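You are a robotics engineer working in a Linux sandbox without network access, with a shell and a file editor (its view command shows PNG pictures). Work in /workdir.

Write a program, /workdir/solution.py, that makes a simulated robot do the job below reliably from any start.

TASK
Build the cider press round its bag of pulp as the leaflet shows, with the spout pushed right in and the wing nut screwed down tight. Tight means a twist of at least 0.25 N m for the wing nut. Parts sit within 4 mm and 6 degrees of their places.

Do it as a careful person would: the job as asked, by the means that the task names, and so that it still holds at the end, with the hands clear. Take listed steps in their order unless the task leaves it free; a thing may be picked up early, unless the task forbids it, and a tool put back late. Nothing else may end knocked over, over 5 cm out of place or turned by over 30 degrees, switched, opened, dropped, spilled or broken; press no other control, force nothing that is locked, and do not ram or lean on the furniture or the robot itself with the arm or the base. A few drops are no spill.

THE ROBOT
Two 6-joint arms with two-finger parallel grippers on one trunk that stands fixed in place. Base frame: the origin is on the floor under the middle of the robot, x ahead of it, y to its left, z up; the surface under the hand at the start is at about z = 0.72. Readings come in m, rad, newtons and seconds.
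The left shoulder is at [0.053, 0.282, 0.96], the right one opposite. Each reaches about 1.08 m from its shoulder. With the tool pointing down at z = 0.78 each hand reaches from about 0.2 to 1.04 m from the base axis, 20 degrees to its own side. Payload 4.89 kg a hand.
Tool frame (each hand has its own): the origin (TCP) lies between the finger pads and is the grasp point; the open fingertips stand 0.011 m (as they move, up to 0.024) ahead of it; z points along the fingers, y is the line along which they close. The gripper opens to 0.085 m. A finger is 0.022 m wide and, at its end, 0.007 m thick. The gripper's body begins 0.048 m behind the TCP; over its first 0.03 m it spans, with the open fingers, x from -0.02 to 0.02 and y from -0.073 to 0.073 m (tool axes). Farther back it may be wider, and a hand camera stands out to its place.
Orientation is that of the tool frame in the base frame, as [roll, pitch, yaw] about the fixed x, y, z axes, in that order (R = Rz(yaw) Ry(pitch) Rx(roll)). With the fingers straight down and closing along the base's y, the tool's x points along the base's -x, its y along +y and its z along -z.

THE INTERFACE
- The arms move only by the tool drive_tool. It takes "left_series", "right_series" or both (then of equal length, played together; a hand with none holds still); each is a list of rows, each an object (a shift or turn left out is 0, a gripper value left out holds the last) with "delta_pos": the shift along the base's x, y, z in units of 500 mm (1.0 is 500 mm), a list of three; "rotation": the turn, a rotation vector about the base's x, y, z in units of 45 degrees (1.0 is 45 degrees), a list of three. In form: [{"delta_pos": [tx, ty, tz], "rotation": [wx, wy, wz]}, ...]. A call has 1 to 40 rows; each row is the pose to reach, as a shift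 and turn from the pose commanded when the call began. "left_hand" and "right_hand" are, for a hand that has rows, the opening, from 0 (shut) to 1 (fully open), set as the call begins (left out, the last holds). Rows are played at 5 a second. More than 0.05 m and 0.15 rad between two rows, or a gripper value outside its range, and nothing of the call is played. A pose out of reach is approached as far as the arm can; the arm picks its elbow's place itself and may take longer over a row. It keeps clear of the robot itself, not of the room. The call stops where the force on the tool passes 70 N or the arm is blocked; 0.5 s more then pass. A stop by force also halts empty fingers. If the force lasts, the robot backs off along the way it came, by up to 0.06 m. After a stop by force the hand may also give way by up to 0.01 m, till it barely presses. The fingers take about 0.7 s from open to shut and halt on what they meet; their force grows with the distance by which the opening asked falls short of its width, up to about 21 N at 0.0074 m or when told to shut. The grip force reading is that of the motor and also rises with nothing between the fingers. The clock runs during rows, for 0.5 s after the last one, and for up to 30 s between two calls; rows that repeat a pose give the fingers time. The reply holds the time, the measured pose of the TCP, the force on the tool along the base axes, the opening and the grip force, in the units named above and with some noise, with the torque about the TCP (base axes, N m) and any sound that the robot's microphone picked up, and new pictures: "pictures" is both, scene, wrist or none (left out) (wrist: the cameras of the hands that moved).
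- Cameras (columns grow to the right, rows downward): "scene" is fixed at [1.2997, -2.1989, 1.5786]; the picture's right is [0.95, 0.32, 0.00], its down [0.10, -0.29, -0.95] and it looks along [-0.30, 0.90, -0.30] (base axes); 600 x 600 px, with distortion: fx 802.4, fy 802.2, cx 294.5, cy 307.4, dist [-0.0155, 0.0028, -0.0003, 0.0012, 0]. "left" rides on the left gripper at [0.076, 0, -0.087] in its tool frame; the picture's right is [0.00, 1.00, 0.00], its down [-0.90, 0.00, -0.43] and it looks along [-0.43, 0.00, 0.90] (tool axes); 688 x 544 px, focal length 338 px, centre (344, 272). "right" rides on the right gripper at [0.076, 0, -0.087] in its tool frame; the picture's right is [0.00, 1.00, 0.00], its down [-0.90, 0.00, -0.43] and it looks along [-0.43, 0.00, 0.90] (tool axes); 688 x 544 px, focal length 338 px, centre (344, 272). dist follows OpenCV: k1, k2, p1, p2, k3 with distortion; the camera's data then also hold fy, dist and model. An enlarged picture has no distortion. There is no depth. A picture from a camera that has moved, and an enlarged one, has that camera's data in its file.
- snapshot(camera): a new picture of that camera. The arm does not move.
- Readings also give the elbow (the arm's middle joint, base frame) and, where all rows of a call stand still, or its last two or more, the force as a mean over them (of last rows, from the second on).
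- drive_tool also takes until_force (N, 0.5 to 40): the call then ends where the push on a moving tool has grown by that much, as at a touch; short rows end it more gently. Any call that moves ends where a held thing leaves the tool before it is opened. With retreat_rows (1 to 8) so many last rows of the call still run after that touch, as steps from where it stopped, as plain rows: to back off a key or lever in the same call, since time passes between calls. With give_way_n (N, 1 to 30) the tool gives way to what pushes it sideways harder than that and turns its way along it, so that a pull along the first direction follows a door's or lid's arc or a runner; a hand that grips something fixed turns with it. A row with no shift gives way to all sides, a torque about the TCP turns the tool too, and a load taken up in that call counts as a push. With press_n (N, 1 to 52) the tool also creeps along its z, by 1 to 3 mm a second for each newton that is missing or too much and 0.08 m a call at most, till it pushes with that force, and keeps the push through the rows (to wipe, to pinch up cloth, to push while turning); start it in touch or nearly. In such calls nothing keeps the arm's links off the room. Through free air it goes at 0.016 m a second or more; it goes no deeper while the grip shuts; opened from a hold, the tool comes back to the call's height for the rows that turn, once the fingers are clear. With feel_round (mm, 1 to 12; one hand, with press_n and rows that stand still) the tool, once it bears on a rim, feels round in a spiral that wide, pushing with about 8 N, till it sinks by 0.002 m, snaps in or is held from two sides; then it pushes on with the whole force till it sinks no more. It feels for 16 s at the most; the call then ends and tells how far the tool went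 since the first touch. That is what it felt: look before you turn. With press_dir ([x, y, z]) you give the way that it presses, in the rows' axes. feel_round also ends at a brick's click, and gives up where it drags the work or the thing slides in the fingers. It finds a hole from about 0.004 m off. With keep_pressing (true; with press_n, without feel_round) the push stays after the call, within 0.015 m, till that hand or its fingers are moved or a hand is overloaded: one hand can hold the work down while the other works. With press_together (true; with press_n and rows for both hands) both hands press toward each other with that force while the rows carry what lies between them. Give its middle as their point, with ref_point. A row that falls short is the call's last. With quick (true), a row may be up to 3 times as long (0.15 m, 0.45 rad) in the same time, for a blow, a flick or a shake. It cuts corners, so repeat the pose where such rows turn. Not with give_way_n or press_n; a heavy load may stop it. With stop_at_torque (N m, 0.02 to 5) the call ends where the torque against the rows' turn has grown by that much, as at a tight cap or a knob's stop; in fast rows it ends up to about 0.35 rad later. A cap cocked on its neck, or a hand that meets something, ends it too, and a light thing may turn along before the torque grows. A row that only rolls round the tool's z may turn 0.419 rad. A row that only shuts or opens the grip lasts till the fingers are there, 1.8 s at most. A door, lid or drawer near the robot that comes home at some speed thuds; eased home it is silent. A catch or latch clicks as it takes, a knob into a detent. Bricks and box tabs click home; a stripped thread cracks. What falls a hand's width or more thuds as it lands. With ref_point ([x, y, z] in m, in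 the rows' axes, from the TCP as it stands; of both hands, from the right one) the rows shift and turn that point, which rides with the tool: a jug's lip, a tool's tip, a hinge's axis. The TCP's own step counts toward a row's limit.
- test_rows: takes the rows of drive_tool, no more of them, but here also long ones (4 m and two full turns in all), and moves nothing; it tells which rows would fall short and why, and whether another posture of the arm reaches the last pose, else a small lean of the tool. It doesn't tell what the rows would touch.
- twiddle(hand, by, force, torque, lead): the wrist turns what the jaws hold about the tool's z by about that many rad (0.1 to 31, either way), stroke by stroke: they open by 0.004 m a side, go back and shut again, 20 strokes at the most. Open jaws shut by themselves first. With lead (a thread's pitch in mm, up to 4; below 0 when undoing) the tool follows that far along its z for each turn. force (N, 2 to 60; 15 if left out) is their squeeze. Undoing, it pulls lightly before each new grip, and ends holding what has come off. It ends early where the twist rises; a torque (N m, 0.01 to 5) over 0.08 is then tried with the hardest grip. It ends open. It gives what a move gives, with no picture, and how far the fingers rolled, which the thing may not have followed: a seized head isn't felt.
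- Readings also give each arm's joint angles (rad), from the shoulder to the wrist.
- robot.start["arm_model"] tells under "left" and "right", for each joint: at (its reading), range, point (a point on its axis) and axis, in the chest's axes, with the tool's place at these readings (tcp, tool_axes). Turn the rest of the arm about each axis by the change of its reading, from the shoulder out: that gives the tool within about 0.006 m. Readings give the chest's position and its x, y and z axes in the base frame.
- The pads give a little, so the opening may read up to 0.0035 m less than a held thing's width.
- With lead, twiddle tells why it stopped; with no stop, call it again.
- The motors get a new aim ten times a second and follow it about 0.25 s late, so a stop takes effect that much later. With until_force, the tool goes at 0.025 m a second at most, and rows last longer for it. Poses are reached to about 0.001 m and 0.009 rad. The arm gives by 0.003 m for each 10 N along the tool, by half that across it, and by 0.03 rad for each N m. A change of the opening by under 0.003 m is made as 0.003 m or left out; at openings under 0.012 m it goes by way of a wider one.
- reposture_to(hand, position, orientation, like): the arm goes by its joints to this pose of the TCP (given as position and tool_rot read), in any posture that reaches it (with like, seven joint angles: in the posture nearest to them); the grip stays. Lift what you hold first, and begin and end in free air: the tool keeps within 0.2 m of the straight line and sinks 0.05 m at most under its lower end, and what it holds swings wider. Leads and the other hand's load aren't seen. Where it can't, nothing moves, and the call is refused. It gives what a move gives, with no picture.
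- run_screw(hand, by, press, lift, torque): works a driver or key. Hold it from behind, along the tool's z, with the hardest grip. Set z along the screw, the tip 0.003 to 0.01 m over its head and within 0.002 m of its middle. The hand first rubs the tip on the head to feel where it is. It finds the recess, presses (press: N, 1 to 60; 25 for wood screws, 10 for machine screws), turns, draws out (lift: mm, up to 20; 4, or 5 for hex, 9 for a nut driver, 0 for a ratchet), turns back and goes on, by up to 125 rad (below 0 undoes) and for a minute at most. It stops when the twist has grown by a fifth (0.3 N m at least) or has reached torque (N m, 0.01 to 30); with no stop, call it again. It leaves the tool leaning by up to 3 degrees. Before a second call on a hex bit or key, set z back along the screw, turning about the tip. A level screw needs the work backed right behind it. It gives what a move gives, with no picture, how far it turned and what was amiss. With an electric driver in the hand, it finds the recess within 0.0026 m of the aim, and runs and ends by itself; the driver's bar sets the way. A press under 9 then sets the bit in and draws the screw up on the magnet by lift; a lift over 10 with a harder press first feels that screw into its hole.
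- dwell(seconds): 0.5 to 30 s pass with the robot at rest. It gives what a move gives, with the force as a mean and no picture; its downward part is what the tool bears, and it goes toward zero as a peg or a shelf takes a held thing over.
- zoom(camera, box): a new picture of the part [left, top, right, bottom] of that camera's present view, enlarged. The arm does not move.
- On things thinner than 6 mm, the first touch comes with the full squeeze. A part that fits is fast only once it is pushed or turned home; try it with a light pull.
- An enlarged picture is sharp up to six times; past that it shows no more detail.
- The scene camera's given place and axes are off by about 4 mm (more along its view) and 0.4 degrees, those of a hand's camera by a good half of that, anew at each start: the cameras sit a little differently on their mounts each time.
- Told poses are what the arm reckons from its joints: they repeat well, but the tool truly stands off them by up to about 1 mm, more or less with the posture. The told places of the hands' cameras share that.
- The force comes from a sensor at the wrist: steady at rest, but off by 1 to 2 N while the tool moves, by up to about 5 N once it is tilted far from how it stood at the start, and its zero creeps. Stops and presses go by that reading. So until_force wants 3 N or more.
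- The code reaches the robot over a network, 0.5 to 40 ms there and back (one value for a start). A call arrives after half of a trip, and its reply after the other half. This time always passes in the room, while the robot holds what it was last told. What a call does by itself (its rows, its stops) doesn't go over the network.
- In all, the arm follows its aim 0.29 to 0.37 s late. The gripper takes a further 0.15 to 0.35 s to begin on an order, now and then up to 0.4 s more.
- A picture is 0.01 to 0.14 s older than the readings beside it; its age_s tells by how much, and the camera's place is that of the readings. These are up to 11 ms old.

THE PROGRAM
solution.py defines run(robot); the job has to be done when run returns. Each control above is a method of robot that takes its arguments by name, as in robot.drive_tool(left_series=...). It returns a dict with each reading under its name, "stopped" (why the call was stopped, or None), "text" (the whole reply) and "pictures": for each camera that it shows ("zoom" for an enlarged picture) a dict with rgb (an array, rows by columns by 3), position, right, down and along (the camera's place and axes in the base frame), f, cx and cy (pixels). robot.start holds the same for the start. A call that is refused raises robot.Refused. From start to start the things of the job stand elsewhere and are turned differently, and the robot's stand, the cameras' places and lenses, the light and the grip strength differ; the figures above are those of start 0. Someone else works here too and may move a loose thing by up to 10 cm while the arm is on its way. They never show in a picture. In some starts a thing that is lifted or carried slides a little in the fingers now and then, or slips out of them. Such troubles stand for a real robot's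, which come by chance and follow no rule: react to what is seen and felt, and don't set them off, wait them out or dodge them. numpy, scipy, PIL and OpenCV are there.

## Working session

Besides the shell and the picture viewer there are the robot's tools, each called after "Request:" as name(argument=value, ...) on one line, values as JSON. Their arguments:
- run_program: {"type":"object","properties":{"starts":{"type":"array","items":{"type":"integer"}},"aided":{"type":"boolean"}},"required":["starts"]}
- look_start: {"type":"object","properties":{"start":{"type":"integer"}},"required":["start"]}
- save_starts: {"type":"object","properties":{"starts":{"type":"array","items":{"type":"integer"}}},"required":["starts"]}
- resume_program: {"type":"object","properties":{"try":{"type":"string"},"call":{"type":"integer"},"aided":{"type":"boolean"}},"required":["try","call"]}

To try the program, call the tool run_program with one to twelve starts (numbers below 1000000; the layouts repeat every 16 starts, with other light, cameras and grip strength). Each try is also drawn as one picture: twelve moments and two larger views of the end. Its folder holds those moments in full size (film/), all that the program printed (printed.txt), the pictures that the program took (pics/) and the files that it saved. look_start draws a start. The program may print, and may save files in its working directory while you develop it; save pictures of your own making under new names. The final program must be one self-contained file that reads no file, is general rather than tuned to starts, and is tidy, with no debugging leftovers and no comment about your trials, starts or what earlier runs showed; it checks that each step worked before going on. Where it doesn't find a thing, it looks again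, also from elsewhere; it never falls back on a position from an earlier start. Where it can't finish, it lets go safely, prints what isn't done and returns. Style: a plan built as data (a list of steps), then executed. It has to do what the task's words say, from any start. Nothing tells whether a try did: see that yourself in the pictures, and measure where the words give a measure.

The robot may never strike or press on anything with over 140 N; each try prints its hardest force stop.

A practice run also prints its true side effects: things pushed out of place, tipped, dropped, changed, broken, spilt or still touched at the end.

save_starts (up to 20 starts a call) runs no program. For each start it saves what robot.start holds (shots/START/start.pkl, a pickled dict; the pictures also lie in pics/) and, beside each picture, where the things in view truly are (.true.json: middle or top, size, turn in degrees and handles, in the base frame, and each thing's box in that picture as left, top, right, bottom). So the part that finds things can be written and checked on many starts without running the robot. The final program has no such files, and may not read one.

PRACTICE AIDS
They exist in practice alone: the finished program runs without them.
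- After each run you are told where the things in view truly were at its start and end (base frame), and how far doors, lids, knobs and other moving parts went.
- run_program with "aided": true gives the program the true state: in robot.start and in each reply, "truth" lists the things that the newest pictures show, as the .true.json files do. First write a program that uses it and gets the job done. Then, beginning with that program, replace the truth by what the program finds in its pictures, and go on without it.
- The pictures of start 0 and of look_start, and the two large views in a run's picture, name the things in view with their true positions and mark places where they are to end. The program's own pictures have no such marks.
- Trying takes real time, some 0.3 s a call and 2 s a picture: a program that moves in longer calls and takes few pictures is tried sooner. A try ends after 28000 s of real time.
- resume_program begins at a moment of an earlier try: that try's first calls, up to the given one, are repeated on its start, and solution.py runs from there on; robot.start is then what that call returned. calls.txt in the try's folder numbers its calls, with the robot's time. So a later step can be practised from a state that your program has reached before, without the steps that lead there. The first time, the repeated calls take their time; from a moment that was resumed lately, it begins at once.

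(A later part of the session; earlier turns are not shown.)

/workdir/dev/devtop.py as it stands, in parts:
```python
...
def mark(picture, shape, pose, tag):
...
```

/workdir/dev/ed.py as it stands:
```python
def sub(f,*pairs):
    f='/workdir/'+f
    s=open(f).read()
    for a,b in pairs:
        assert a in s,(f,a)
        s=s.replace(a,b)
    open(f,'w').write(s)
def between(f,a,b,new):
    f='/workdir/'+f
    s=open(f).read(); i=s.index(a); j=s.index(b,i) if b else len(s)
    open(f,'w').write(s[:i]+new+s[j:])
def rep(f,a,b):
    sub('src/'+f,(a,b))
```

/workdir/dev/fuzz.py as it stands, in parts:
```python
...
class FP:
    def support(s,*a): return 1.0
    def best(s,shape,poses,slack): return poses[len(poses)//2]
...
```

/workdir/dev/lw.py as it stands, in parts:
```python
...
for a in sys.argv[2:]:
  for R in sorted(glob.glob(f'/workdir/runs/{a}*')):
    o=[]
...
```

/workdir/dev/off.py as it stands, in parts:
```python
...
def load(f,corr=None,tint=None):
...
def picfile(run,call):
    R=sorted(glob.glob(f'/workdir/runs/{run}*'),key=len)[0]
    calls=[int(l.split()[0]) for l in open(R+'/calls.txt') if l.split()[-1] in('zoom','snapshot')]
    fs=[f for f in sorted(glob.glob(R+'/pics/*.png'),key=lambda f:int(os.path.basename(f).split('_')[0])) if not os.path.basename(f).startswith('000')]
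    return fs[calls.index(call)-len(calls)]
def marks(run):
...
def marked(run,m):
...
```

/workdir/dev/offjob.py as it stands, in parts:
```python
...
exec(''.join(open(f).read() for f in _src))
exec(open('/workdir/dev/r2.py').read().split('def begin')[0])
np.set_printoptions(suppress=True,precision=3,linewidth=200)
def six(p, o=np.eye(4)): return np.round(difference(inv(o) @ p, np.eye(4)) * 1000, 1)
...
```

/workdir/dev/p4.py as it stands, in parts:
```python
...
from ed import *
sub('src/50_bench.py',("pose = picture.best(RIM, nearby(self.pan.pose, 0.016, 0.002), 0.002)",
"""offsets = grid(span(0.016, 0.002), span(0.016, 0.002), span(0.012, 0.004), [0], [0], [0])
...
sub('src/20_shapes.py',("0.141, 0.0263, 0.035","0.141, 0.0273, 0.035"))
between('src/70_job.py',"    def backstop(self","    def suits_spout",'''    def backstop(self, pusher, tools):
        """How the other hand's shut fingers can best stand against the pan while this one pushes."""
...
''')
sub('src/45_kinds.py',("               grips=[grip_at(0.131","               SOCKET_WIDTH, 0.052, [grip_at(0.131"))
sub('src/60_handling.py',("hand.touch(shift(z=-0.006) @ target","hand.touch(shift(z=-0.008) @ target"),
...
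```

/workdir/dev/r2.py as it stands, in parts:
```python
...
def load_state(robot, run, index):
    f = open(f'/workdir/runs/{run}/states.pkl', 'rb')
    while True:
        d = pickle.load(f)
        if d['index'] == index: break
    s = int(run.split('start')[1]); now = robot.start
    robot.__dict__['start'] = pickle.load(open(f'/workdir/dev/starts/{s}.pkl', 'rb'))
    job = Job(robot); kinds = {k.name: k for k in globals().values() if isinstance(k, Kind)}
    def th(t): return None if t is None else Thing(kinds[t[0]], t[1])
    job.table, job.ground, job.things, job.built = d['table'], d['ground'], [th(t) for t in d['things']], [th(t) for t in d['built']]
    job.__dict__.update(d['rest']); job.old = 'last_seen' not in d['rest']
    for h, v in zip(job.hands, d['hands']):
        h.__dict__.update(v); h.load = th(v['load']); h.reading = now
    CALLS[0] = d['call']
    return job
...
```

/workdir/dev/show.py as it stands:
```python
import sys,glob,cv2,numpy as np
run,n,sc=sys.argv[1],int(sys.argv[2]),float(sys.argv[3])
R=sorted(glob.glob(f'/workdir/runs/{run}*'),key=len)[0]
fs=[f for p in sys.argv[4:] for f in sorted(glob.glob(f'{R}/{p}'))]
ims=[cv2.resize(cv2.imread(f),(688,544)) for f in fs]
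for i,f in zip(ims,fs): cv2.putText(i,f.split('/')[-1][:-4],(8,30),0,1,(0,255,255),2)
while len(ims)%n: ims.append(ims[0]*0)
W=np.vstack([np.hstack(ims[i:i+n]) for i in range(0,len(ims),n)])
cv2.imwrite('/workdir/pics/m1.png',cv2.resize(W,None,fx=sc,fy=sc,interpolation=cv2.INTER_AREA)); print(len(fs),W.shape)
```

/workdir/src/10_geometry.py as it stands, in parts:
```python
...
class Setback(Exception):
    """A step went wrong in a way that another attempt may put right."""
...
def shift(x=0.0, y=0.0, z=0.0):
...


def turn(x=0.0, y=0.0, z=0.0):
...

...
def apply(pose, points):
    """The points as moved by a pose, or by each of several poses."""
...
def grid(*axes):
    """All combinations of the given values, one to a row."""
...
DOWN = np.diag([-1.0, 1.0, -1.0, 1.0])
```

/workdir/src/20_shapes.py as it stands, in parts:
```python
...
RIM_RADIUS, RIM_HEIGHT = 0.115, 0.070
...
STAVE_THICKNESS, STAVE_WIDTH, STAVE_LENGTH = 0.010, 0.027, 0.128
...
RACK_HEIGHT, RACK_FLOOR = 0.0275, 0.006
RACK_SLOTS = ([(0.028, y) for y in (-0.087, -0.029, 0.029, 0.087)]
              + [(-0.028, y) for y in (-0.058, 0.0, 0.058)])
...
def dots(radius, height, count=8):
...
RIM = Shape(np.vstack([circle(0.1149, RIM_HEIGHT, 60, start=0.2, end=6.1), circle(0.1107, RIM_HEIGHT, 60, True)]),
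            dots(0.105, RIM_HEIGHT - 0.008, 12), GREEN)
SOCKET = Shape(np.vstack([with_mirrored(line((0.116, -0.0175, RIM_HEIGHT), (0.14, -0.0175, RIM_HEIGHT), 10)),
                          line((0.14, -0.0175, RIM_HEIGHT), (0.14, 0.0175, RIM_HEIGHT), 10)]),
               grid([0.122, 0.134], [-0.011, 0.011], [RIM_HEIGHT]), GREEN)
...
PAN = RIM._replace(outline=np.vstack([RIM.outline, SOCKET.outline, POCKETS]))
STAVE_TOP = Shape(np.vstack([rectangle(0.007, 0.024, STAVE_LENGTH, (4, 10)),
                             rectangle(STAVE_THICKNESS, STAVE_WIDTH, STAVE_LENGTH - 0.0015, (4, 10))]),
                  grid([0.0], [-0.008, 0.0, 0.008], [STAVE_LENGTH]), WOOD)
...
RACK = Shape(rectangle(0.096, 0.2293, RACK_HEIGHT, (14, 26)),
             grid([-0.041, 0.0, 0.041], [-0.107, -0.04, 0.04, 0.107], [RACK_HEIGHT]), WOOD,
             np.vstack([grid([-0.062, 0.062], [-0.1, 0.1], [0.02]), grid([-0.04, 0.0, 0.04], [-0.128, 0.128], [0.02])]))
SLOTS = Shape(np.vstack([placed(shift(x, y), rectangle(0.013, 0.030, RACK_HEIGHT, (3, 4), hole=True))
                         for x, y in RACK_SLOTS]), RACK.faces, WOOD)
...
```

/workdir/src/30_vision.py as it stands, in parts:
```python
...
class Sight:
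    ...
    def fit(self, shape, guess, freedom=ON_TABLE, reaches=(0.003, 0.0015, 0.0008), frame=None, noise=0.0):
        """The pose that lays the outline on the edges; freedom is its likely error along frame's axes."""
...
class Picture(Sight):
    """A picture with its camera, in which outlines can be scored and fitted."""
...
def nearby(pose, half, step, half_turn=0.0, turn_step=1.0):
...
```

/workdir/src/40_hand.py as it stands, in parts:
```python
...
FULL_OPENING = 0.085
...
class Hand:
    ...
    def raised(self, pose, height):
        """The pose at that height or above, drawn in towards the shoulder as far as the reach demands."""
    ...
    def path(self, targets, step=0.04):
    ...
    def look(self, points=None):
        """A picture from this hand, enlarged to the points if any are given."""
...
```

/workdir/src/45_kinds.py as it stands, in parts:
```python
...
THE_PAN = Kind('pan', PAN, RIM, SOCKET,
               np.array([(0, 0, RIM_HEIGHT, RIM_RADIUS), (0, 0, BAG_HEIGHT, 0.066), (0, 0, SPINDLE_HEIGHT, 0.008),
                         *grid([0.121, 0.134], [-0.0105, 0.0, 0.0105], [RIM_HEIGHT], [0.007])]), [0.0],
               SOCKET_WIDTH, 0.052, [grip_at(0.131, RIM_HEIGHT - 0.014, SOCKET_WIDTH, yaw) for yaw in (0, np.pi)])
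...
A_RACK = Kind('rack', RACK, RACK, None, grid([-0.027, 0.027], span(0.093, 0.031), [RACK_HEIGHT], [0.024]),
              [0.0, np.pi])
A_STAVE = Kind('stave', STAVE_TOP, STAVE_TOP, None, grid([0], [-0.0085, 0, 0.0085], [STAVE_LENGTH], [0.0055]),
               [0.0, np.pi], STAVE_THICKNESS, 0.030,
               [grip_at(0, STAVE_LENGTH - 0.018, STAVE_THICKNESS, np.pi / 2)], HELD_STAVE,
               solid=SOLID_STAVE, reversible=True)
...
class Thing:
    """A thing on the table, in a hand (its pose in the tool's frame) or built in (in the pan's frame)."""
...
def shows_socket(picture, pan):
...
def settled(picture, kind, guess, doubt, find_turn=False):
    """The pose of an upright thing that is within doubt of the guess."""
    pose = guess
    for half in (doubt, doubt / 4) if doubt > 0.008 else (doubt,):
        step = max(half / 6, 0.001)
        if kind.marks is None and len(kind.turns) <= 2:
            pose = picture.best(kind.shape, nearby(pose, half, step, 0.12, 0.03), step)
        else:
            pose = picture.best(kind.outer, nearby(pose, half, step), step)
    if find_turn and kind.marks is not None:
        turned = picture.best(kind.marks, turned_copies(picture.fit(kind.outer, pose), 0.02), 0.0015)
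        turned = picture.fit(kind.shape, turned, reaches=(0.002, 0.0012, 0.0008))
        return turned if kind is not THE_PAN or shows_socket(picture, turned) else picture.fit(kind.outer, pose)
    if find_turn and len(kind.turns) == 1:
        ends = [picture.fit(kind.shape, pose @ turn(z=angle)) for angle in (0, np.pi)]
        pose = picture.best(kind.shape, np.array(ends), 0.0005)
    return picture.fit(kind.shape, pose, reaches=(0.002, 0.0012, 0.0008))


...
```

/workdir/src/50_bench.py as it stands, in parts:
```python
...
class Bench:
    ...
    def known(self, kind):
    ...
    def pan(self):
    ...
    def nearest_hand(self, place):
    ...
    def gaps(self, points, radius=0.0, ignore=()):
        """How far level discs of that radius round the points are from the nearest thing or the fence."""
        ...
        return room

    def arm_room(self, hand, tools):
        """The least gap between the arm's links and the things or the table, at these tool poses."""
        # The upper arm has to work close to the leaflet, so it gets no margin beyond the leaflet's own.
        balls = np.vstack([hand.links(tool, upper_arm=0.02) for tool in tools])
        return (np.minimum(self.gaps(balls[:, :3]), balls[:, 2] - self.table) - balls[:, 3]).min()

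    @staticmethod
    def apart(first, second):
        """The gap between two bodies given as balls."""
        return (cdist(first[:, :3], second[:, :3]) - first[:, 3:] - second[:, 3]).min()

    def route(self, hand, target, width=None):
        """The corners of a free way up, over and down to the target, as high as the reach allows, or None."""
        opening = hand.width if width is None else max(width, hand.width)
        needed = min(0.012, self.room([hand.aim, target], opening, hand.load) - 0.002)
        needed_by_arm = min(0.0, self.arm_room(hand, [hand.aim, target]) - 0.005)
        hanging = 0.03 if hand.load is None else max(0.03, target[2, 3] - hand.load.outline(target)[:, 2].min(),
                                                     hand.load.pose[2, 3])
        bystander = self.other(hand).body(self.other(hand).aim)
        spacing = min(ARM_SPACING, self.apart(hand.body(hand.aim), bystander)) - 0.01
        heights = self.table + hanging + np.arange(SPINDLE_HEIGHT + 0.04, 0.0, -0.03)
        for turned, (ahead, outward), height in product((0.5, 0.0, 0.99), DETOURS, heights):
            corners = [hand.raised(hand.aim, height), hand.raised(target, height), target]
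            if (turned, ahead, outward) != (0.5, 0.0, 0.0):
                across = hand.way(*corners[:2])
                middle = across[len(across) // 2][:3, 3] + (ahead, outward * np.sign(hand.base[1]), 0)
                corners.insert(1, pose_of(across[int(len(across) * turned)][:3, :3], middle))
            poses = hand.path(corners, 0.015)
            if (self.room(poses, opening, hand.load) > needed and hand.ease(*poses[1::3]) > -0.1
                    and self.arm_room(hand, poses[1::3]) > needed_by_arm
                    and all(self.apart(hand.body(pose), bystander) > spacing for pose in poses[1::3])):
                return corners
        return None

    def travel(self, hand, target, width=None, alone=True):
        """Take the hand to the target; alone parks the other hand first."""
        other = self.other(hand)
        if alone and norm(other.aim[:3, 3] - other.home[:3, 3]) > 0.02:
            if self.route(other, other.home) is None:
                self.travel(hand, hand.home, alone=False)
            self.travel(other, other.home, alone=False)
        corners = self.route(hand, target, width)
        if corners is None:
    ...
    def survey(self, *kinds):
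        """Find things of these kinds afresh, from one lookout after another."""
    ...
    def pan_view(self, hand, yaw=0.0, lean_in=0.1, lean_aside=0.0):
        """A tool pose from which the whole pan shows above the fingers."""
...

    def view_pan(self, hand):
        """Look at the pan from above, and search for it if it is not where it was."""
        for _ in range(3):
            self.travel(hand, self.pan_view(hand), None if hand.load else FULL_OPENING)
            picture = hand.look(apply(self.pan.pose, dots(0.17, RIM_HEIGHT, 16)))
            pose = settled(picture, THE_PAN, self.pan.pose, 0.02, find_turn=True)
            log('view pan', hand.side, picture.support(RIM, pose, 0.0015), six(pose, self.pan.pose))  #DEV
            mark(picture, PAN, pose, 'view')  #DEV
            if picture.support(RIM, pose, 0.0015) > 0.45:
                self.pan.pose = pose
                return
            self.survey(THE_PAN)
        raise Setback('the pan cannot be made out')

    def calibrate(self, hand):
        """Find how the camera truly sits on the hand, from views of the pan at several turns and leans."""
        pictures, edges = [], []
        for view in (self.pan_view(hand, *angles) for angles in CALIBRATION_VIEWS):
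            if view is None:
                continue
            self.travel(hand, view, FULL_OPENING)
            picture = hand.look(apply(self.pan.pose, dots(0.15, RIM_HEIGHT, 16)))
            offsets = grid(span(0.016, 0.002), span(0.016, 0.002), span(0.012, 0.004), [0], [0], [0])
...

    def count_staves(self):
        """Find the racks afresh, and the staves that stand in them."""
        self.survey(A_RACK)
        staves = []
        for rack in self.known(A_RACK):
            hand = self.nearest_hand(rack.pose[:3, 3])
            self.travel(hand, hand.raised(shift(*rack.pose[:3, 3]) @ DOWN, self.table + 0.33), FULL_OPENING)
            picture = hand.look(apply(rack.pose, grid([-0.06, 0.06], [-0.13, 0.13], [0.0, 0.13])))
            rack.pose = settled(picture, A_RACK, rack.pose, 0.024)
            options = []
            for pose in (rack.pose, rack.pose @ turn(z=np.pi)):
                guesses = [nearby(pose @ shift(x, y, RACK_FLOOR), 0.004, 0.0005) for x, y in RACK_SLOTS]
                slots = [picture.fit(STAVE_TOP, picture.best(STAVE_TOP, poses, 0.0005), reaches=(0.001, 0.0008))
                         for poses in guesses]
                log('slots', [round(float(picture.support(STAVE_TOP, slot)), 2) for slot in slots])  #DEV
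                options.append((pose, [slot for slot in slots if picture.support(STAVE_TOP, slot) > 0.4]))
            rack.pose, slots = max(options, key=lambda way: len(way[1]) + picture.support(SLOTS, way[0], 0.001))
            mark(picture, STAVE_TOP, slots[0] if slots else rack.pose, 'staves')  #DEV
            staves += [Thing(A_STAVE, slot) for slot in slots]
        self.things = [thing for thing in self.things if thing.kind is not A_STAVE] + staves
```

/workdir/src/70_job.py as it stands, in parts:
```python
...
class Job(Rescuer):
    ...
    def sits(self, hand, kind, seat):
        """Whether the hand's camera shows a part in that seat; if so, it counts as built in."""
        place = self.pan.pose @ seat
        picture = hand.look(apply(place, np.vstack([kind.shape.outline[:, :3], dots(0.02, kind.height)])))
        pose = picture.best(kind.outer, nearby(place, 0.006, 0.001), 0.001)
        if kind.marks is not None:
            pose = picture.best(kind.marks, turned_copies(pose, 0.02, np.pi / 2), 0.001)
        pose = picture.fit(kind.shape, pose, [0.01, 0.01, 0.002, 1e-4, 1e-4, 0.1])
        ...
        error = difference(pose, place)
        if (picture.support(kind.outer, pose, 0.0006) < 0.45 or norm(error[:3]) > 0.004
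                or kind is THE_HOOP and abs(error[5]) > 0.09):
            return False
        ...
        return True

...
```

View /workdir/runs/029_start41/film.png

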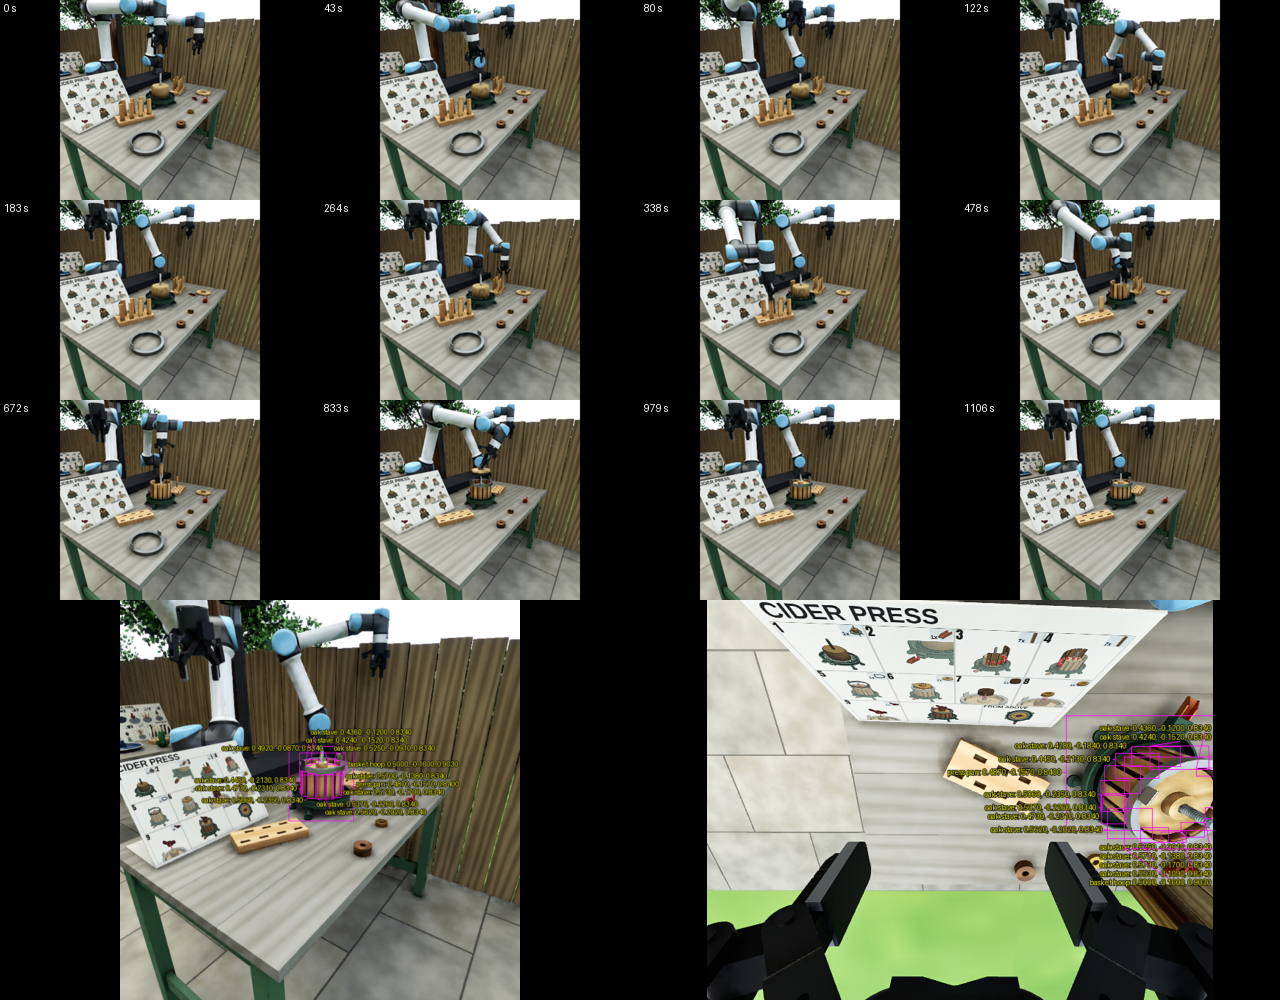

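```bash
cd /workdir && grep -E "view pan|\] pan " runs/029_start41/log.txt | tail -22 | cut -c1-110; python dev/show.py 029_start41 2 0.8 m532_view.jpg m544_view.jpg m542_pan.jpg m535_pan.jpg; for r in runs/02[3-9]*; do awk '/== put the hoop/{h=1} h&&/view pan/{printf "%s ", $5}' $r/log.txt; echo $r; done | cut -c1-120
```

```text
[259] pan right 0.5583 0.4653 [-0.2, 0.1, 0.0, -0.0, 0.0, 0.2]
[275] pan right 0.5333 0.4653 [0.0, -0.2, -0.0, 0.0, 0.0, 0.1]
[290] pan right 0.5 0.4277 [-0.1, 0.1, 0.0, 0.0, 0.0, 0.0]
[306] pan left 0.4917 0.3613 [-0.9, 1.4, -0.0, 0.0, 0.0, 1.9]
[322] pan left 0.525 0.3295 [0.2, -0.2, -0.0, 0.0, 0.0, -0.1]
[339] pan left 0.5167 0.3382 [0.2, -0.2, -0.0, 0.0, 0.0, 0.2]
[356] view pan right 0.5 [0.7, -1.0, 0.0, -0.0, 0.0, -3.7]
[370] pan right 0.4417 0.237 [0.1, -0.0, -0.0, 0.0, -0.0, 0.4]
[378] view pan right 0.4417 [-0.4, 0.3, 0.0, -0.0, 0.0, 0.2]
[390] view pan right 0.4583 [0.0, 0.3, 0.0, -0.0, 0.0, -0.2]
[416] view pan right 0.4333 [0.2, 0.1, 0.0, 0.0, -0.0, 0.0]
[428] view pan right 0.4333 [0.5, 0.1, 0.0, -0.0, 0.0, -0.3]
[441] view pan right 0.1583 [-7.2, -2.8, 0.0, -0.0, -0.0, 23.1]
[455] view pan right 0.1083 [-3.5, -1.9, -0.0, -0.0, -0.0, 15.3]
[468] view pan right 0.425 [0.2, -0.1, 0.0, -0.0, 0.0, -0.6]
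[479] view pan right 0.1667 [-1.1, -4.0, -0.0, 0.0, -0.0, 31.5]
[493] view pan right 0.425 [0.1, 0.1, 0.0, -0.0, 0.0, -0.7]
[505] view pan right 0.4167 [0.5, 0.1, -0.0, -0.0, 0.0, 1.0]
[518] view pan right 0.4167 [0.1, -0.1, -0.0, -0.0, 0.0, 0.2]
[532] view pan right 0.425 [0.4, 0.4, 0.0, -0.0, 0.0, -0.9]
[544] view pan right 0.1583 [-3.6, -2.0, -0.0, 0.0, -0.0, 16.3]
[556] view pan right 0.1417 [-3.3, -2.3, 0.0, 0.0, -0.0, 17.2]
4 (1088, 1376, 3)
runs/024_start28
0.45 0.4583 runs/025_start23
0.575 0.4917 runs/025_start24
runs/025_start45
0.5167 0.4417 0.425 runs/025_start51
runs/026_start38
runs/026_start39
runs/026_start40
runs/026_start41
runs/026_start42
runs/026_start43
runs/026_start44
runs/026_start45
runs/027_start24
runs/028_start23
0.5 0.4417 0.4583 0.4333 0.4333 0.1583 0.1083 0.425 0.1667 0.425 0.4167 0.4167 0.425 0.1583 0.1417 runs/029_start41
0.5167 runs/029_start45
0.475 runs/029_start52
0.4917 runs/029_start58
```

View /workdir/pics/m1.png

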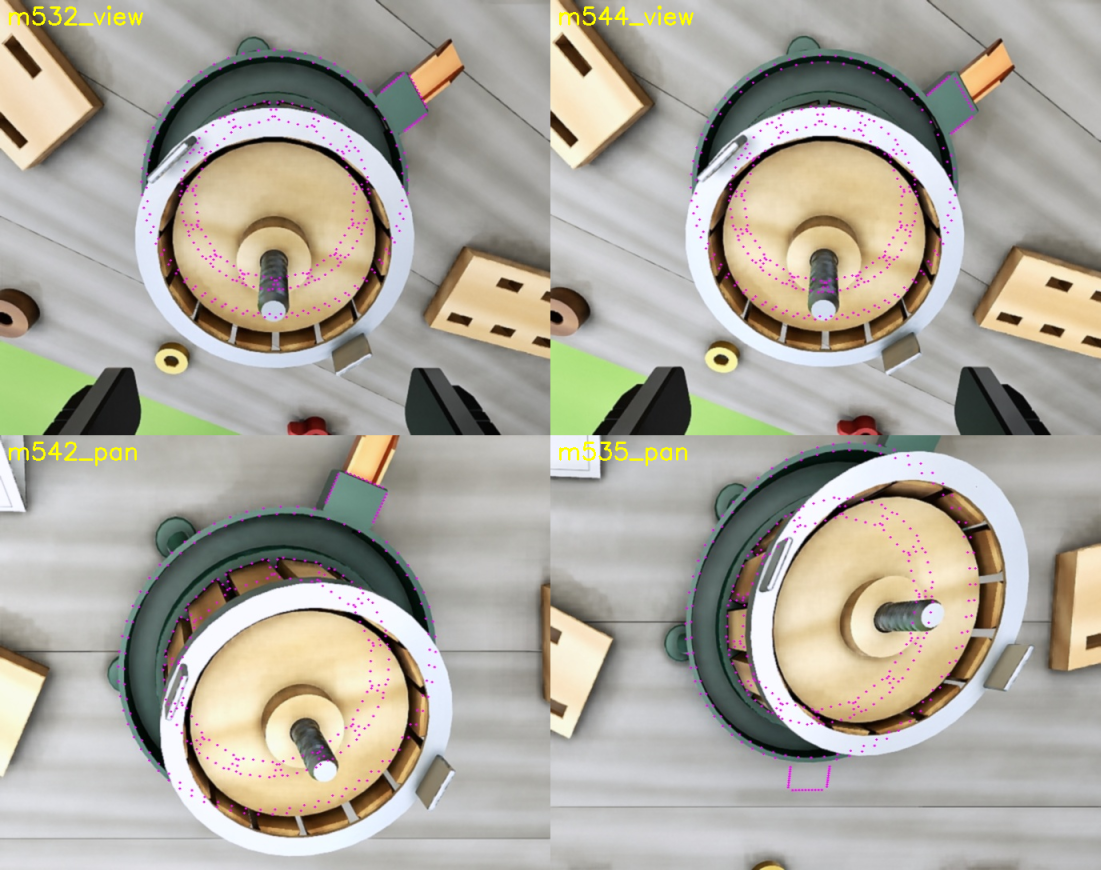

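```bash
cd /workdir && cat dev/offjob.py | head -50; python - <<'E'
import sys; sys.path.insert(0,'dev')
from ed import *
rep('45_kinds.py',"return turned if kind is not THE_PAN or shows_socket(picture, turned)","return turned if kind.marks is not SOCKET or shows_socket(picture, turned)")
between('src/50_bench.py','    def view_pan(self, hand):','    def calibrate(self','''    def in_sight(self, picture, shape):
        """As much of one of the pan's shapes as other things do not hide from the camera."""
        def unhidden(rows):
            rays = np.linspace(apply(self.pan.pose, rows[:, :3]), picture.camera[:3, 3], 60)
            return rows[self.gaps(rays.reshape(-1, 3), ignore=[self.pan]).reshape(60, -1).min(0) > 0.002]

        return shape._replace(outline=unhidden(shape.outline), faces=unhidden(shape.faces))

    def view_pan(self, hand):
        """Look at the pan from above, and search for it if it is not where it was."""
        for _ in range(3):
            self.travel(hand, self.pan_view(hand), None if hand.load else FULL_OPENING)
            picture = hand.look(apply(self.pan.pose, dots(0.17, RIM_HEIGHT, 16)))
            kind = replace(THE_PAN, shape=self.in_sight(picture, PAN), outer=self.in_sight(picture, RIM))
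            pose = settled(picture, kind, self.pan.pose, 0.02, find_turn=True)
            log('view pan', hand.side, picture.support(kind.outer, pose, 0.0015), six(pose, self.pan.pose))  #DEV
            mark(picture, kind.shape, pose, 'view')  #DEV
            if picture.support(kind.outer, pose, 0.0015) > 0.5:
                self.pan.pose = pose
                return
            self.survey(THE_PAN)
        raise Setback('the pan cannot be made out')

''')
E
cat > dev/v3.py <<'E'
# regression of view_pan over saved views
import sys,pickle,glob,os,json
CALLS=[0]
exec(''.join(open(f).read() for f in sorted(glob.glob('/workdir/src/[1-7]*.py'))))
sys.path.insert(0,'/workdir/dev')
import off
def log(*a): pass
kinds={k.name:k for k in list(globals().values()) if isinstance(k,Kind)}
rng=np.random.default_rng(0)
for run in sys.argv[1:]:
    R=sorted(glob.glob(f'/workdir/runs/{run}*'),key=len)[0]; f=open(R+'/states.pkl','rb'); S=[]
    while True:
        try: S.append(pickle.load(f))
        except EOFError: break
    out=[]
    for m in off.marks(run):
        if m['tag']!='view': continue
        d=[s for s in S if s['call']<=m['call']][-1]
        job=Job.__new__(Job); job.fence=1.0; job.fallen=[]
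        job.things=[Thing(kinds[n],p) for n,p in d['things']]; job.built=[Thing(kinds[n],p) for n,p in d['built']]
        fn=off.picfile(run,m['call']); dd=json.load(open(fn[:-4]+'.json')); dd['rgb']=cv2.imread(fn)[:,:,::-1].copy()
        p=Picture(dd,m['tint']); p.camera=m['camera']
        ref=m['pose'] if p.support(RIM,m['pose'],0.0015)>0.3 else job.pan.pose
        worst=(1,0)
        for t in range(3):
            job.pan.pose=ref@shift(*rng.uniform(-1,1,2)*0.007*t)@turn(z=rng.normal()*0.01*t)
            kind=replace(THE_PAN,shape=job.in_sight(p,PAN),outer=job.in_sight(p,RIM))
            q=settled(p,kind,job.pan.pose,0.02,True)
            worst=(min(worst[0],p.support(kind.outer,q,0.0015)),max(worst[1],norm((q-ref)[:3,3])*1000))
        far=max(p.support(kind.outer,settled(p,kind,ref@shift(0.06*np.cos(a),0.06*np.sin(a)),0.02,True),0.0015) for a in (0,2,4))
        out.append('%d:%d/%d %.2f E%.1f far%.2f'%(len(job.built),len(kind.outer.outline),len(kind.outer.faces),*worst,far))
    print(run,' | '.join(out))
E
OMP_NUM_THREADS=1 python dev/v3.py 029_start41 025_start51 025_start24 025_start23 029_start45 029_start52 029_start58 028
```

```text
import pickle,glob,time,os,json,sys,types
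import numpy as np
CALLS=[0]; CANDS=[]
_src=sorted(glob.glob('/workdir/src/*.py'))
exec(''.join(open(f).read() for f in _src))
exec(open('/workdir/dev/r2.py').read().split('def begin')[0])
np.set_printoptions(suppress=True,precision=3,linewidth=200)
def six(p, o=np.eye(4)): return np.round(difference(inv(o) @ p, np.eye(4)) * 1000, 1)
def log(*a): print(*[np.round(x, 3).tolist() if isinstance(x, (np.ndarray, float, np.floating)) else x for x in a])
def job_at(run,index):
    r=types.SimpleNamespace(start=pickle.load(open('/workdir/dev/starts/%s.pkl'%run.split('start')[1],'rb')))
    return load_state(r,run,index)
def P(p,r): return pose_of(Rotation.from_euler('xyz',r).as_matrix(),p)
029_start41 0:120/12 0.94 E0.0 far0.12 | 0:120/12 0.94 E0.0 far0.10 | 0:120/12 0.94 E0.0 far0.15 | 1:120/12 0.94 E0.0 far0.15 | 15:59/6 0.94 E0.0 far0.05 | 16:46/4 0.96 E0.0 far0.07 | 16:50/4 0.98 E0.0 far0.22 | 17:49/4 0.96 E0.0 far0.08 | 17:46/4 1.00 E0.0 far0.33 | 17:43/4 0.98 E0.3 far0.35 | 17:44/4 0.96 E0.1 far0.07 | 17:50/5 0.32 E4.4 far0.10 | 17:50/5 0.98 E0.1 far0.06 | 17:47/4 0.98 E0.0 far0.06 | 17:49/4 0.96 E0.0 far0.08 | 17:51/4 0.94 E0.0 far0.12 | 17:49/4 0.96 E0.0 far0.16 | 17:48/4 0.98 E0.3 far0.23 | 17:46/4 0.98 E0.2 far0.17
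025_start51 0:120/12 0.93 E0.0 far0.12 | 0:120/12 0.90 E0.0 far0.11 | 1:120/12 0.93 E0.0 far0.10 | 15:59/5 0.95 E0.0 far0.22 | 16:48/4 0.98 E0.0 far0.12 | 18:50/5 0.98 E0.0 far0.08
025_start24 0:120/12 0.96 E0.0 far0.17 | 1:120/12 0.93 E0.0 far0.11 | 15:66/6 0.97 E0.0 far0.12 | 16:56/5 0.96 E0.1 far0.11
025_start23 0:120/12 0.97 E0.0 far0.12 | 1:120/12 0.93 E0.0 far0.16 | 16:52/4 0.96 E0.0 far0.12 | 16:47/4 0.96 E0.0 far0.17
029_start45 0:120/12 0.97 E0.0 far0.13 | 1:120/12 0.94 E0.0 far0.15 | 16:53/5 0.94 E0.1 far0.13
029_start52 0:120/12 0.94 E0.0 far0.12 | 1:120/12 0.93 E0.0 far0.10 | 16:54/4 0.98 E0.1 far0.04
029_start58 0:120/12 0.93 E0.0 far0.14 | 1:120/12 0.93 E0.0 far0.10 | 16:52/4 0.94 E0.1 far0.10
028 2:120/12 0.93 E0.0 far0.11 | 5:113/11 0.89 E0.0 far0.10 | 7:101/10 0.91 E0.0 far0.16 | 10:76/7 0.43 E4.2 far0.20 | 12:64/6 0.39 E4.4 far0.20
```

```bash
cd /workdir && python - <<'E'
import sys; sys.path.insert(0,'dev')
from ed import *
rep('45_kinds.py',"for half in (doubt, doubt / 4) if doubt > 0.008 else (doubt,):","for half in (doubt, 0.009) if doubt > 0.009 else (doubt,):")
E
sed -i 's/for t in range(3):/for t in (0,1,1,2,2,2):/' dev/v3.py
OMP_NUM_THREADS=1 python dev/v3.py 029_start41 025_start51 025_start24 025_start23 029_start45 029_start52 029_start58 028 027 | sed 's/[0-9]*:[0-9]*\/[0-9]* //g'
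```

```text
029_start41 0.94 E0.0 far0.14 | 0.94 E0.0 far0.12 | 0.94 E0.0 far0.12 | 0.94 E0.0 far0.13 | 0.93 E0.0 far0.13 | 0.94 E0.0 far0.08 | 0.92 E0.0 far0.17 | 0.96 E0.0 far0.06 | 0.98 E0.0 far0.31 | 0.40 E4.2 far0.36 | 1.00 E0.1 far0.05 | 0.94 E0.0 far0.17 | 0.98 E0.1 far0.12 | 0.96 E0.0 far0.15 | 0.94 E0.0 far0.06 | 0.94 E0.0 far0.12 | 0.96 E0.0 far0.19 | 0.43 E4.5 far0.28 | 0.94 E0.2 far0.11
025_start51 0.93 E0.0 far0.12 | 0.90 E0.0 far0.12 | 0.93 E0.0 far0.10 | 0.93 E0.0 far0.15 | 0.96 E0.0 far0.11 | 0.96 E0.0 far0.09
025_start24 0.96 E0.0 far0.18 | 0.93 E0.0 far0.17 | 0.94 E0.0 far0.14 | 0.96 E0.1 far0.12
025_start23 0.97 E0.0 far0.11 | 0.93 E0.0 far0.17 | 0.96 E0.0 far0.26 | 0.94 E0.0 far0.19
029_start45 0.97 E0.0 far0.16 | 0.94 E0.0 far0.18 | 0.91 E0.4 far0.15
029_start52 0.94 E0.0 far0.13 | 0.93 E0.0 far0.14 | 0.96 E0.1 far0.10
029_start58 0.93 E0.0 far0.12 | 0.93 E0.0 far0.13 | 0.98 E0.2 far0.10
028 0.93 E0.0 far0.12 | 0.89 E0.0 far0.15 | 0.91 E0.0 far0.22 | 0.95 E0.0 far0.18 | 0.95 E0.0 far0.18
027 0.93 E0.0 far0.19 | 0.99 E0.0 far0.18 | 0.98 E0.0 far0.22 | 0.98 E0.0 far0.21 | 0.98 E0.0 far0.21 | 0.98 E0.0 far0.16
```

```bash
cd /workdir && python - <<'E'
import sys; sys.path.insert(0,'dev')
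from ed import *
rep('50_bench.py',"""            pose = settled(picture, kind, self.pan.pose, 0.02, find_turn=True)
            log('view pan'""","""            pose = max((settled(picture, kind, self.pan.pose, doubt, find_turn=True) for doubt in (0.002, 0.02)),
                       key=lambda pose: picture.support(kind.outer, pose, 0.0015))
            log('view pan'""")
rep('50_bench.py',"if picture.support(kind.outer, pose, 0.0015) > 0.5:","if picture.support(kind.outer, pose, 0.0015) > 0.6:")
E
cat > dev/mg.py <<'E'
# margins of all checks: mg.py RUNPREFIX...
import sys,glob,re,collections,numpy as np
D=collections.defaultdict(list)
for a in sys.argv[1:]:
  for R in sorted(glob.glob(f'/workdir/runs/{a}*')):
    try: L=open(R+'/log.txt').read().split('\n')
    except: continue
    n=R.split('/')[-1].replace('_start',':')
    for l in L:
        m=re.match(r'\[(\d+)\] (.*)',l)
        if not m: continue
        t=m[2]; w=n+'#'+m[1]
        for pat,thr in ((r'(close [a-z ]+) ([\d.]+)',.4),(r'(confirm [a-z ]+) ([\d.]+)',.45),(r'(leaflet) ([\d.]+)',.6),(r'(cal view) \w+ ([\d.]+)',.3),(r'(socket) ([\d.]+)',.5),(r'(spout) \[.*\] ([\d.]+)',.4),(r'(nut) ([\d.]+)',.4),(r'(view pan) \w+ ([\d.]+)',.6),(r'(spot [a-z ]+?) (?:left|right) [\d.]+ ([\d.]+)',0),(r'(fingers [a-z ]+) ([\d.]+)',0)):
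            k=re.match(pat,t)
            if k: D[k[1],thr].append((float(k[2]),w))
        k=re.match(r'slots \[(.*)\]',t)
        if k:
            for x in k[1].split(','): D['slots',.4].append((float(x),w))
for (k,thr),v in sorted(D.items()):
    thr=thr or ({'spot pan':.33,'spot spout':.7}.get(k,.45) if k.startswith('spot') else 0)
    ok=sorted(x for x in v if x[0]>thr); bad=sorted((x for x in v if x[0]<=thr),reverse=True)
    print('%-18s thr %.2f n%4d med %.2f low:'%(k,thr,len(ok),np.median([x[0] for x in ok])),' '.join('%.2f(%s)'%x for x in ok[:3]),'| rejected',len(bad),' '.join('%.2f(%s)'%x for x in bad[:2]))
E
python dev/mg.py 022 023 024 025 026 028 029
```

```text
cal view           thr 0.30 n 224 med 0.89 low: 0.31(022:29#25) 0.49(029:45#16) 0.72(022:21#29) | rejected 2 0.07(025:45#14) 0.04(022:29#10)
close block        thr 0.40 n  13 med 0.99 low: 0.90(029:41#406) 0.90(029:45#328) 0.91(025:51#364) | rejected 0 
close hoop         thr 0.40 n  16 med 0.88 low: 0.79(022:31#364) 0.83(025:51#331) 0.87(029:45#293) | rejected 0 
close plate        thr 0.40 n  14 med 0.94 low: 0.68(022:31#380) 0.92(025:24#340) 0.93(022:29#355) | rejected 1 0.05(025:23#343)
close spout        thr 0.40 n  17 med 1.00 low: 0.93(022:21#66) 0.93(022:31#70) 0.93(025:51#60) | rejected 0 
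close stave        thr 0.40 n 203 med 0.93 low: 0.71(022:30#253) 0.75(022:22#153) 0.75(022:29#279) | rejected 0 
close washer       thr 0.40 n  13 med 0.99 low: 0.89(022:29#385) 0.89(029:58#384) 0.93(025:24#374) | rejected 0 
close wing nut     thr 0.40 n  13 med 0.93 low: 0.89(022:31#426) 0.91(022:29#400) 0.91(025:23#398) | rejected 0 
confirm block      thr 0.45 n  12 med 0.86 low: 0.82(022:22#352) 0.82(025:51#377) 0.84(022:21#366) | rejected 0 
confirm hoop       thr 0.45 n  13 med 0.88 low: 0.87(022:22#321) 0.87(029:45#306) 0.88(022:21#337) | rejected 3 0.16(025:24#317) 0.06(029:41#357)
confirm plate      thr 0.45 n  13 med 0.78 low: 0.75(025:24#353) 0.76(022:28#379) 0.76(029:58#367) | rejected 1 0.12(025:23#348)
confirm stave      thr 0.45 n 197 med 0.93 low: 0.46(028:23#138) 0.80(025:23#309) 0.80(029:45#291) | rejected 6 0.38(028:23#659) 0.05(028:23#550)
confirm washer     thr 0.45 n  12 med 0.88 low: 0.81(022:31#423) 0.88(022:28#411) 0.88(022:30#379) | rejected 1 0.01(025:51#390)
confirm wing nut   thr 0.45 n  12 med 0.86 low: 0.84(022:29#415) 0.84(022:31#456) 0.84(029:52#386) | rejected 0 
fingers block      thr 0.00 n  12 med 0.84 low: 0.60(029:52#346) 0.68(022:30#357) 0.72(025:23#373) | rejected 0 
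fingers hoop       thr 0.00 n  13 med 0.25 low: 0.18(029:52#315) 0.23(022:22#314) 0.23(022:30#326) | rejected 0 
fingers plate      thr 0.00 n  41 med 0.81 low: 0.17(022:28#373) 0.31(022:28#368) 0.32(022:28#363) | rejected 0 
fingers spout      thr 0.00 n  27 med 0.83 low: 0.65(029:41#111) 0.69(022:30#80) 0.74(022:30#82) | rejected 0 
fingers stave      thr 0.00 n 201 med 0.70 low: 0.26(029:52#100) 0.37(029:45#132) 0.39(022:30#259) | rejected 0 
fingers washer     thr 0.00 n  12 med 0.82 low: 0.16(025:24#380) 0.39(022:31#416) 0.61(022:29#391) | rejected 0 
fingers wing nut   thr 0.00 n  13 med 0.77 low: 0.68(022:29#406) 0.68(022:30#388) 0.68(029:45#364) | rejected 0 
leaflet            thr 0.60 n  23 med 0.84 low: 0.68(022:24#5) 0.74(025:24#3) 0.74(025:23#3) | rejected 1 0.55(022:24#3)
nut                thr 0.40 n 143 med 0.77 low: 0.68(022:22#488) 0.68(025:51#528) 0.68(022:21#512) | rejected 0 
slots              thr 0.40 n 398 med 0.89 low: 0.41(022:24#189) 0.43(022:24#189) 0.45(022:29#54) | rejected 638 0.39(022:29#54) 0.34(028:23#880)
socket             thr 0.50 n  24 med 1.00 low: 0.67(022:30#83) 0.67(022:30#89) 0.67(025:23#99) | rejected 2 0.43(025:51#91) 0.37(022:21#82)
spot block         thr 0.45 n  19 med 0.97 low: 0.90(025:24#50) 0.91(025:51#51) 0.94(022:29#95) | rejected 0 
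spot hoop          thr 0.45 n  22 med 0.97 low: 0.67(022:31#47) 0.89(022:30#55) 0.96(022:21#55) | rejected 0 
spot pan           thr 0.33 n  50 med 0.93 low: 0.55(029:41#554) 0.56(029:41#388) 0.56(029:41#466) | rejected 18 0.00(029:41#567) 0.00(029:41#560)
spot plate         thr 0.45 n  20 med 0.99 low: 0.88(022:29#93) 0.92(022:21#63) 0.92(022:22#56) | rejected 0 
spot rack          thr 0.45 n  75 med 0.74 low: 0.48(022:31#199) 0.48(022:24#85) 0.50(022:24#127) | rejected 208 0.42(022:31#31) 0.39(022:29#68)
spot spout         thr 0.70 n  22 med 0.99 low: 0.89(022:31#51) 0.90(022:21#59) 0.91(025:51#73) | rejected 5 0.25(025:23#57) 0.23(026:39#53)
spot washer        thr 0.45 n  20 med 1.00 low: 0.89(026:43#57) 0.94(025:24#51) 0.94(029:58#73) | rejected 4 0.10(022:22#51) 0.08(026:38#51)
spot wing nut      thr 0.45 n  19 med 0.73 low: 0.62(022:28#49) 0.62(022:29#94) 0.62(025:51#50) | rejected 0 
spout              thr 0.40 n  13 med 1.00 low: 0.82(029:52#86) 0.91(022:31#92) 0.91(025:24#80) | rejected 0 
view pan           thr 0.60 n  44 med 0.92 low: 0.68(028:23#549) 0.74(022:31#195) 0.77(022:29#106) | rejected 40 0.57(028:23#658) 0.57(025:24#316)
```

```bash
cd /workdir && python dev/mg.py 025 026 027 028 029 | grep -E "slots|rack|socket|leaflet|cal" | cut -c1-220; grep -h "slots" runs/02[569]*/log.txt | python -c "
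import sys,ast
L=[ast.literal_eval(l.split('slots ')[1]) for l in sys.stdin]
print(sorted(min(v) for v in L if sorted(v)[3]>0.5)[:25]); print(sorted((max(v) for v in L if sorted(v)[3]<=0.5),reverse=True)[:15])"; grep -h "spot rack" runs/02[5-9]*/log.txt | awk '{print $6}' | sort -n | awk '$1>0.3&&$1<0.65' | paste -sd' '; grep "\[13[78]\]\|\[65[89]\]" runs/028_start23/log.txt; python dev/show.py 028 3 0.6 m138_set_stave.jpg m659_set_stave.jpg m124_set_stave.jpg
```

```text
cal view           thr 0.30 n 153 med 0.90 low: 0.49(029:45#16) 0.73(025:51#10) 0.73(026:41#28) | rejected 1 0.07(025:45#14)
leaflet            thr 0.60 n  16 med 0.85 low: 0.74(025:24#3) 0.74(025:23#3) 0.74(026:39#3) | rejected 0 
slots              thr 0.40 n 368 med 0.88 low: 0.46(027:24#295) 0.48(027:24#114) 0.52(027:24#114) | rejected 780 0.38(027:24#447) 0.36(027:24#684)
socket             thr 0.50 n  13 med 1.00 low: 0.67(025:23#99) 0.97(025:51#97) 1.00(025:23#105) | rejected 1 0.43(025:51#91)
spot rack          thr 0.45 n  79 med 0.81 low: 0.46(027:24#899) 0.53(028:23#434) 0.54(028:23#560) | rejected 148 0.45(027:24#949) 0.41(027:24#717)
[0.55, 0.59, 0.66, 0.68, 0.7, 0.7, 0.71, 0.71, 0.73, 0.75, 0.75, 0.75, 0.75, 0.75, 0.75, 0.77, 0.77, 0.79, 0.79, 0.79, 0.79, 0.8, 0.8, 0.84, 0.84]
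[0.34, 0.29, 0.25, 0.25, 0.23, 0.23, 0.23, 0.23, 0.23, 0.21, 0.21, 0.21, 0.21, 0.2, 0.2]
0.3412 0.3544 0.4022 0.4022 0.405 0.45 0.46 0.5288 0.5385 0.54 0.5417 0.5625 0.585 0.585 0.6075 0.625 0.6375 0.6412
[137] view pan right 0.925 [0.3, 0.0, 0.0, -0.0, 0.0, -0.6]
[138] confirm stave 0.4643 [-6.7, -3.4, -0.3, 0.0, -0.0, -20.3]
[658] view pan right 0.575 [-1.4, 0.5, 0.0, -0.0, -0.0, 1.1]
[659] confirm stave 0.375 [-1.3, -21.2, -23.7, 0.0, 0.0, 385.3]
3 (544, 2064, 3)
```

View /workdir/pics/m1.png

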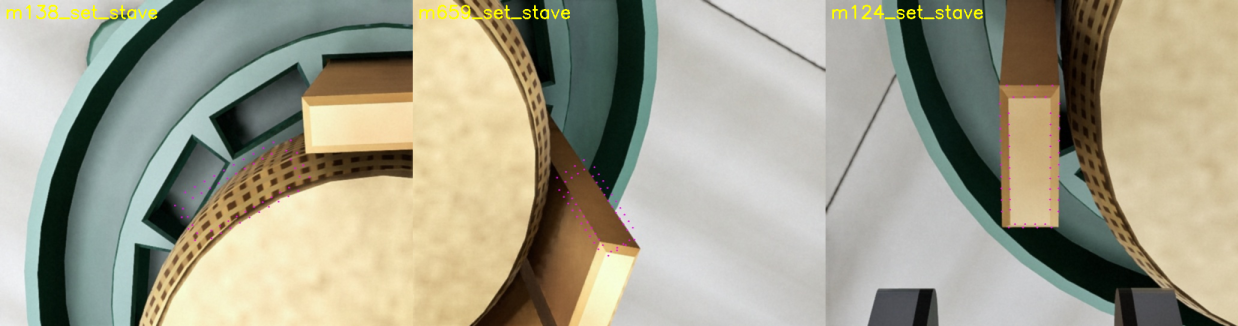

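```bash
cd /workdir && python - <<'E'
import sys; sys.path.insert(0,'dev')
from ed import *
rep('70_job.py',"if (picture.support(kind.outer, pose, 0.0006) < 0.45 or norm(error[:3]) > 0.004","if (picture.support(kind.outer, pose, 0.0006) < 0.6 or norm(error[:3]) > 0.004")
between('src/50_bench.py','    def count_staves(self):',None,'''    @staticmethod
    def stave_in(hand, picture, slot):
        """The pose of the stave in a rack's slot, or None; if the picture leaves doubt, an enlarged one decides."""
        for doubtful in (True, False):
            guess = picture.best(STAVE_TOP, nearby(slot, 0.004, 0.0005), 0.0005)
            pose = picture.fit(STAVE_TOP, guess, reaches=(0.001, 0.0008))
            support = picture.support(STAVE_TOP, pose)
            log('slot', doubtful, support)  #DEV
            if not (doubtful and 0.25 < support < 0.65):
                return pose if support > 0.45 else None
            picture = hand.look(apply(slot, dots(0.02, STAVE_LENGTH)))

    def count_staves(self):
        """Find the racks afresh, and the staves that stand in them."""
        self.survey(A_RACK)
        poses = []
        for rack in self.known(A_RACK):
            hand = self.nearest_hand(rack.pose[:3, 3])
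            self.travel(hand, hand.raised(shift(*rack.pose[:3, 3]) @ DOWN, self.table + 0.33), FULL_OPENING)
            picture = hand.look(apply(rack.pose, grid([-0.06, 0.06], [-0.13, 0.13], [0.0, 0.13])))
            pose = settled(picture, A_RACK, rack.pose, 0.024)
            rack.pose = max((pose, pose @ turn(z=np.pi)), key=lambda pose: picture.support(SLOTS, pose, 0.001))
            mark(picture, SLOTS, rack.pose, 'staves')  #DEV
            poses += [self.stave_in(hand, picture, rack.pose @ shift(x, y, RACK_FLOOR)) for x, y in RACK_SLOTS]
        self.things = [thing for thing in self.things if thing.kind is not A_STAVE]
        self.things += [Thing(A_STAVE, pose) for pose in poses if pose is not None]


''')
E
cat > /tmp/t.py <<'E'
import sys; sys.path.insert(0,'/workdir/dev')
from off import *
for R in sorted(glob.glob('/workdir/runs/02[2569]*'))+['/workdir/runs/027_start24']:
  run=R.split('/')[-1]
  if not os.path.exists(R+'/marks.pkl') or not os.path.isdir(R+'/pics'): continue
  ms=marks(run); racks=[m for m in ms if m['tag']=='rack']; out=[]
  for m in ms:
    if m['tag']!='staves': continue
    try: p=marked(run,m)
    except Exception: continue
    c=[r['pose'] for r in racks if r['call']<m['call'] and norm((r['pose']-m['pose'])[:2,3])<0.11]
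    if not c: continue
    q=max((settled(p,A_RACK,x,0.024) for x in c[-3:]),key=lambda q:p.support(RACK,q,0.001))
    s=[p.support(SLOTS,x,0.001) for x in (q,q@turn(z=np.pi))]; q=q if s[0]>s[1] else q@turn(z=np.pi)
    st=[p.support(STAVE_TOP,p.fit(STAVE_TOP,p.best(STAVE_TOP,nearby(q@shift(x,y,RACK_FLOOR),0.004,0.0005),0.0005),reaches=(0.001,0.0008))) for x,y in RACK_SLOTS]
    out.append('%.2f/%.2f%s'%(max(s),min(s),[round(float(x),2) for x in st if 0.2<x<0.7] or ''))
  print(run,' '.join(out))
E
OMP_NUM_THREADS=1 python /tmp/t.py | cut -c1-420
```

```text
022_start21 0.70/0.14[0.7] 0.43/0.05[0.68, 0.7]
022_start22 0.65/0.07 0.65/0.06[0.68]
022_start24 0.70/0.18 0.69/0.10
022_start28 0.67/0.06 0.65/0.18[0.68]
022_start29 0.47/0.05 0.34/0.03 0.65/0.06 0.66/0.06
022_start30 0.64/0.04 0.65/0.02
022_start31 0.65/0.11 0.67/0.11[0.5] 0.68/0.05 0.65/0.09 0.70/0.04 0.72/0.11
025_start23 0.65/0.05 0.36/0.09
025_start24 0.39/0.10 0.71/0.15[0.7]
025_start45 
025_start51 0.63/0.10 0.65/0.08
026_start38 0.40/0.11[0.7] 0.55/0.09
026_start39 0.66/0.12 0.37/0.12
026_start40 0.32/0.09 0.72/0.22[0.55]
026_start41 
026_start42 0.34/0.07[0.66] 0.71/0.12
026_start43 0.64/0.13 0.36/0.18
026_start44 0.65/0.10 0.65/0.12
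026_start45 
029_start41 0.65/0.17 0.37/0.08[0.7]
029_start45 0.52/0.04 0.34/0.04
029_start52 0.67/0.10 0.65/0.02
029_start58 0.66/0.02 0.68/0.12
027_start24 0.68/0.13[0.7] 0.71/0.12 0.41/0.10 0.70/0.18[0.7, 0.7] 0.71/0.10 0.68/0.10[0.27] 0.70/0.11 0.61/0.04[0.23] 0.69/0.13 0.60/0.04[0.27, 0.38] 0.68/0.09 0.63/0.08[0.36] 0.66/0.08 0.56/0.04[0.36] 0.65/0.04 0.59/0.04[0.36] 0.70/0.09 0.60/0.05[0.36] 0.64/0.09 0.58/0.04[0.25] 0.76/0.00 0.56/0.07[0.27] 0.66/0.00 0.54/0.08 0.64/0.00 0.58/0.01[0.25] 0.68/0.00 0.59/0.03
```

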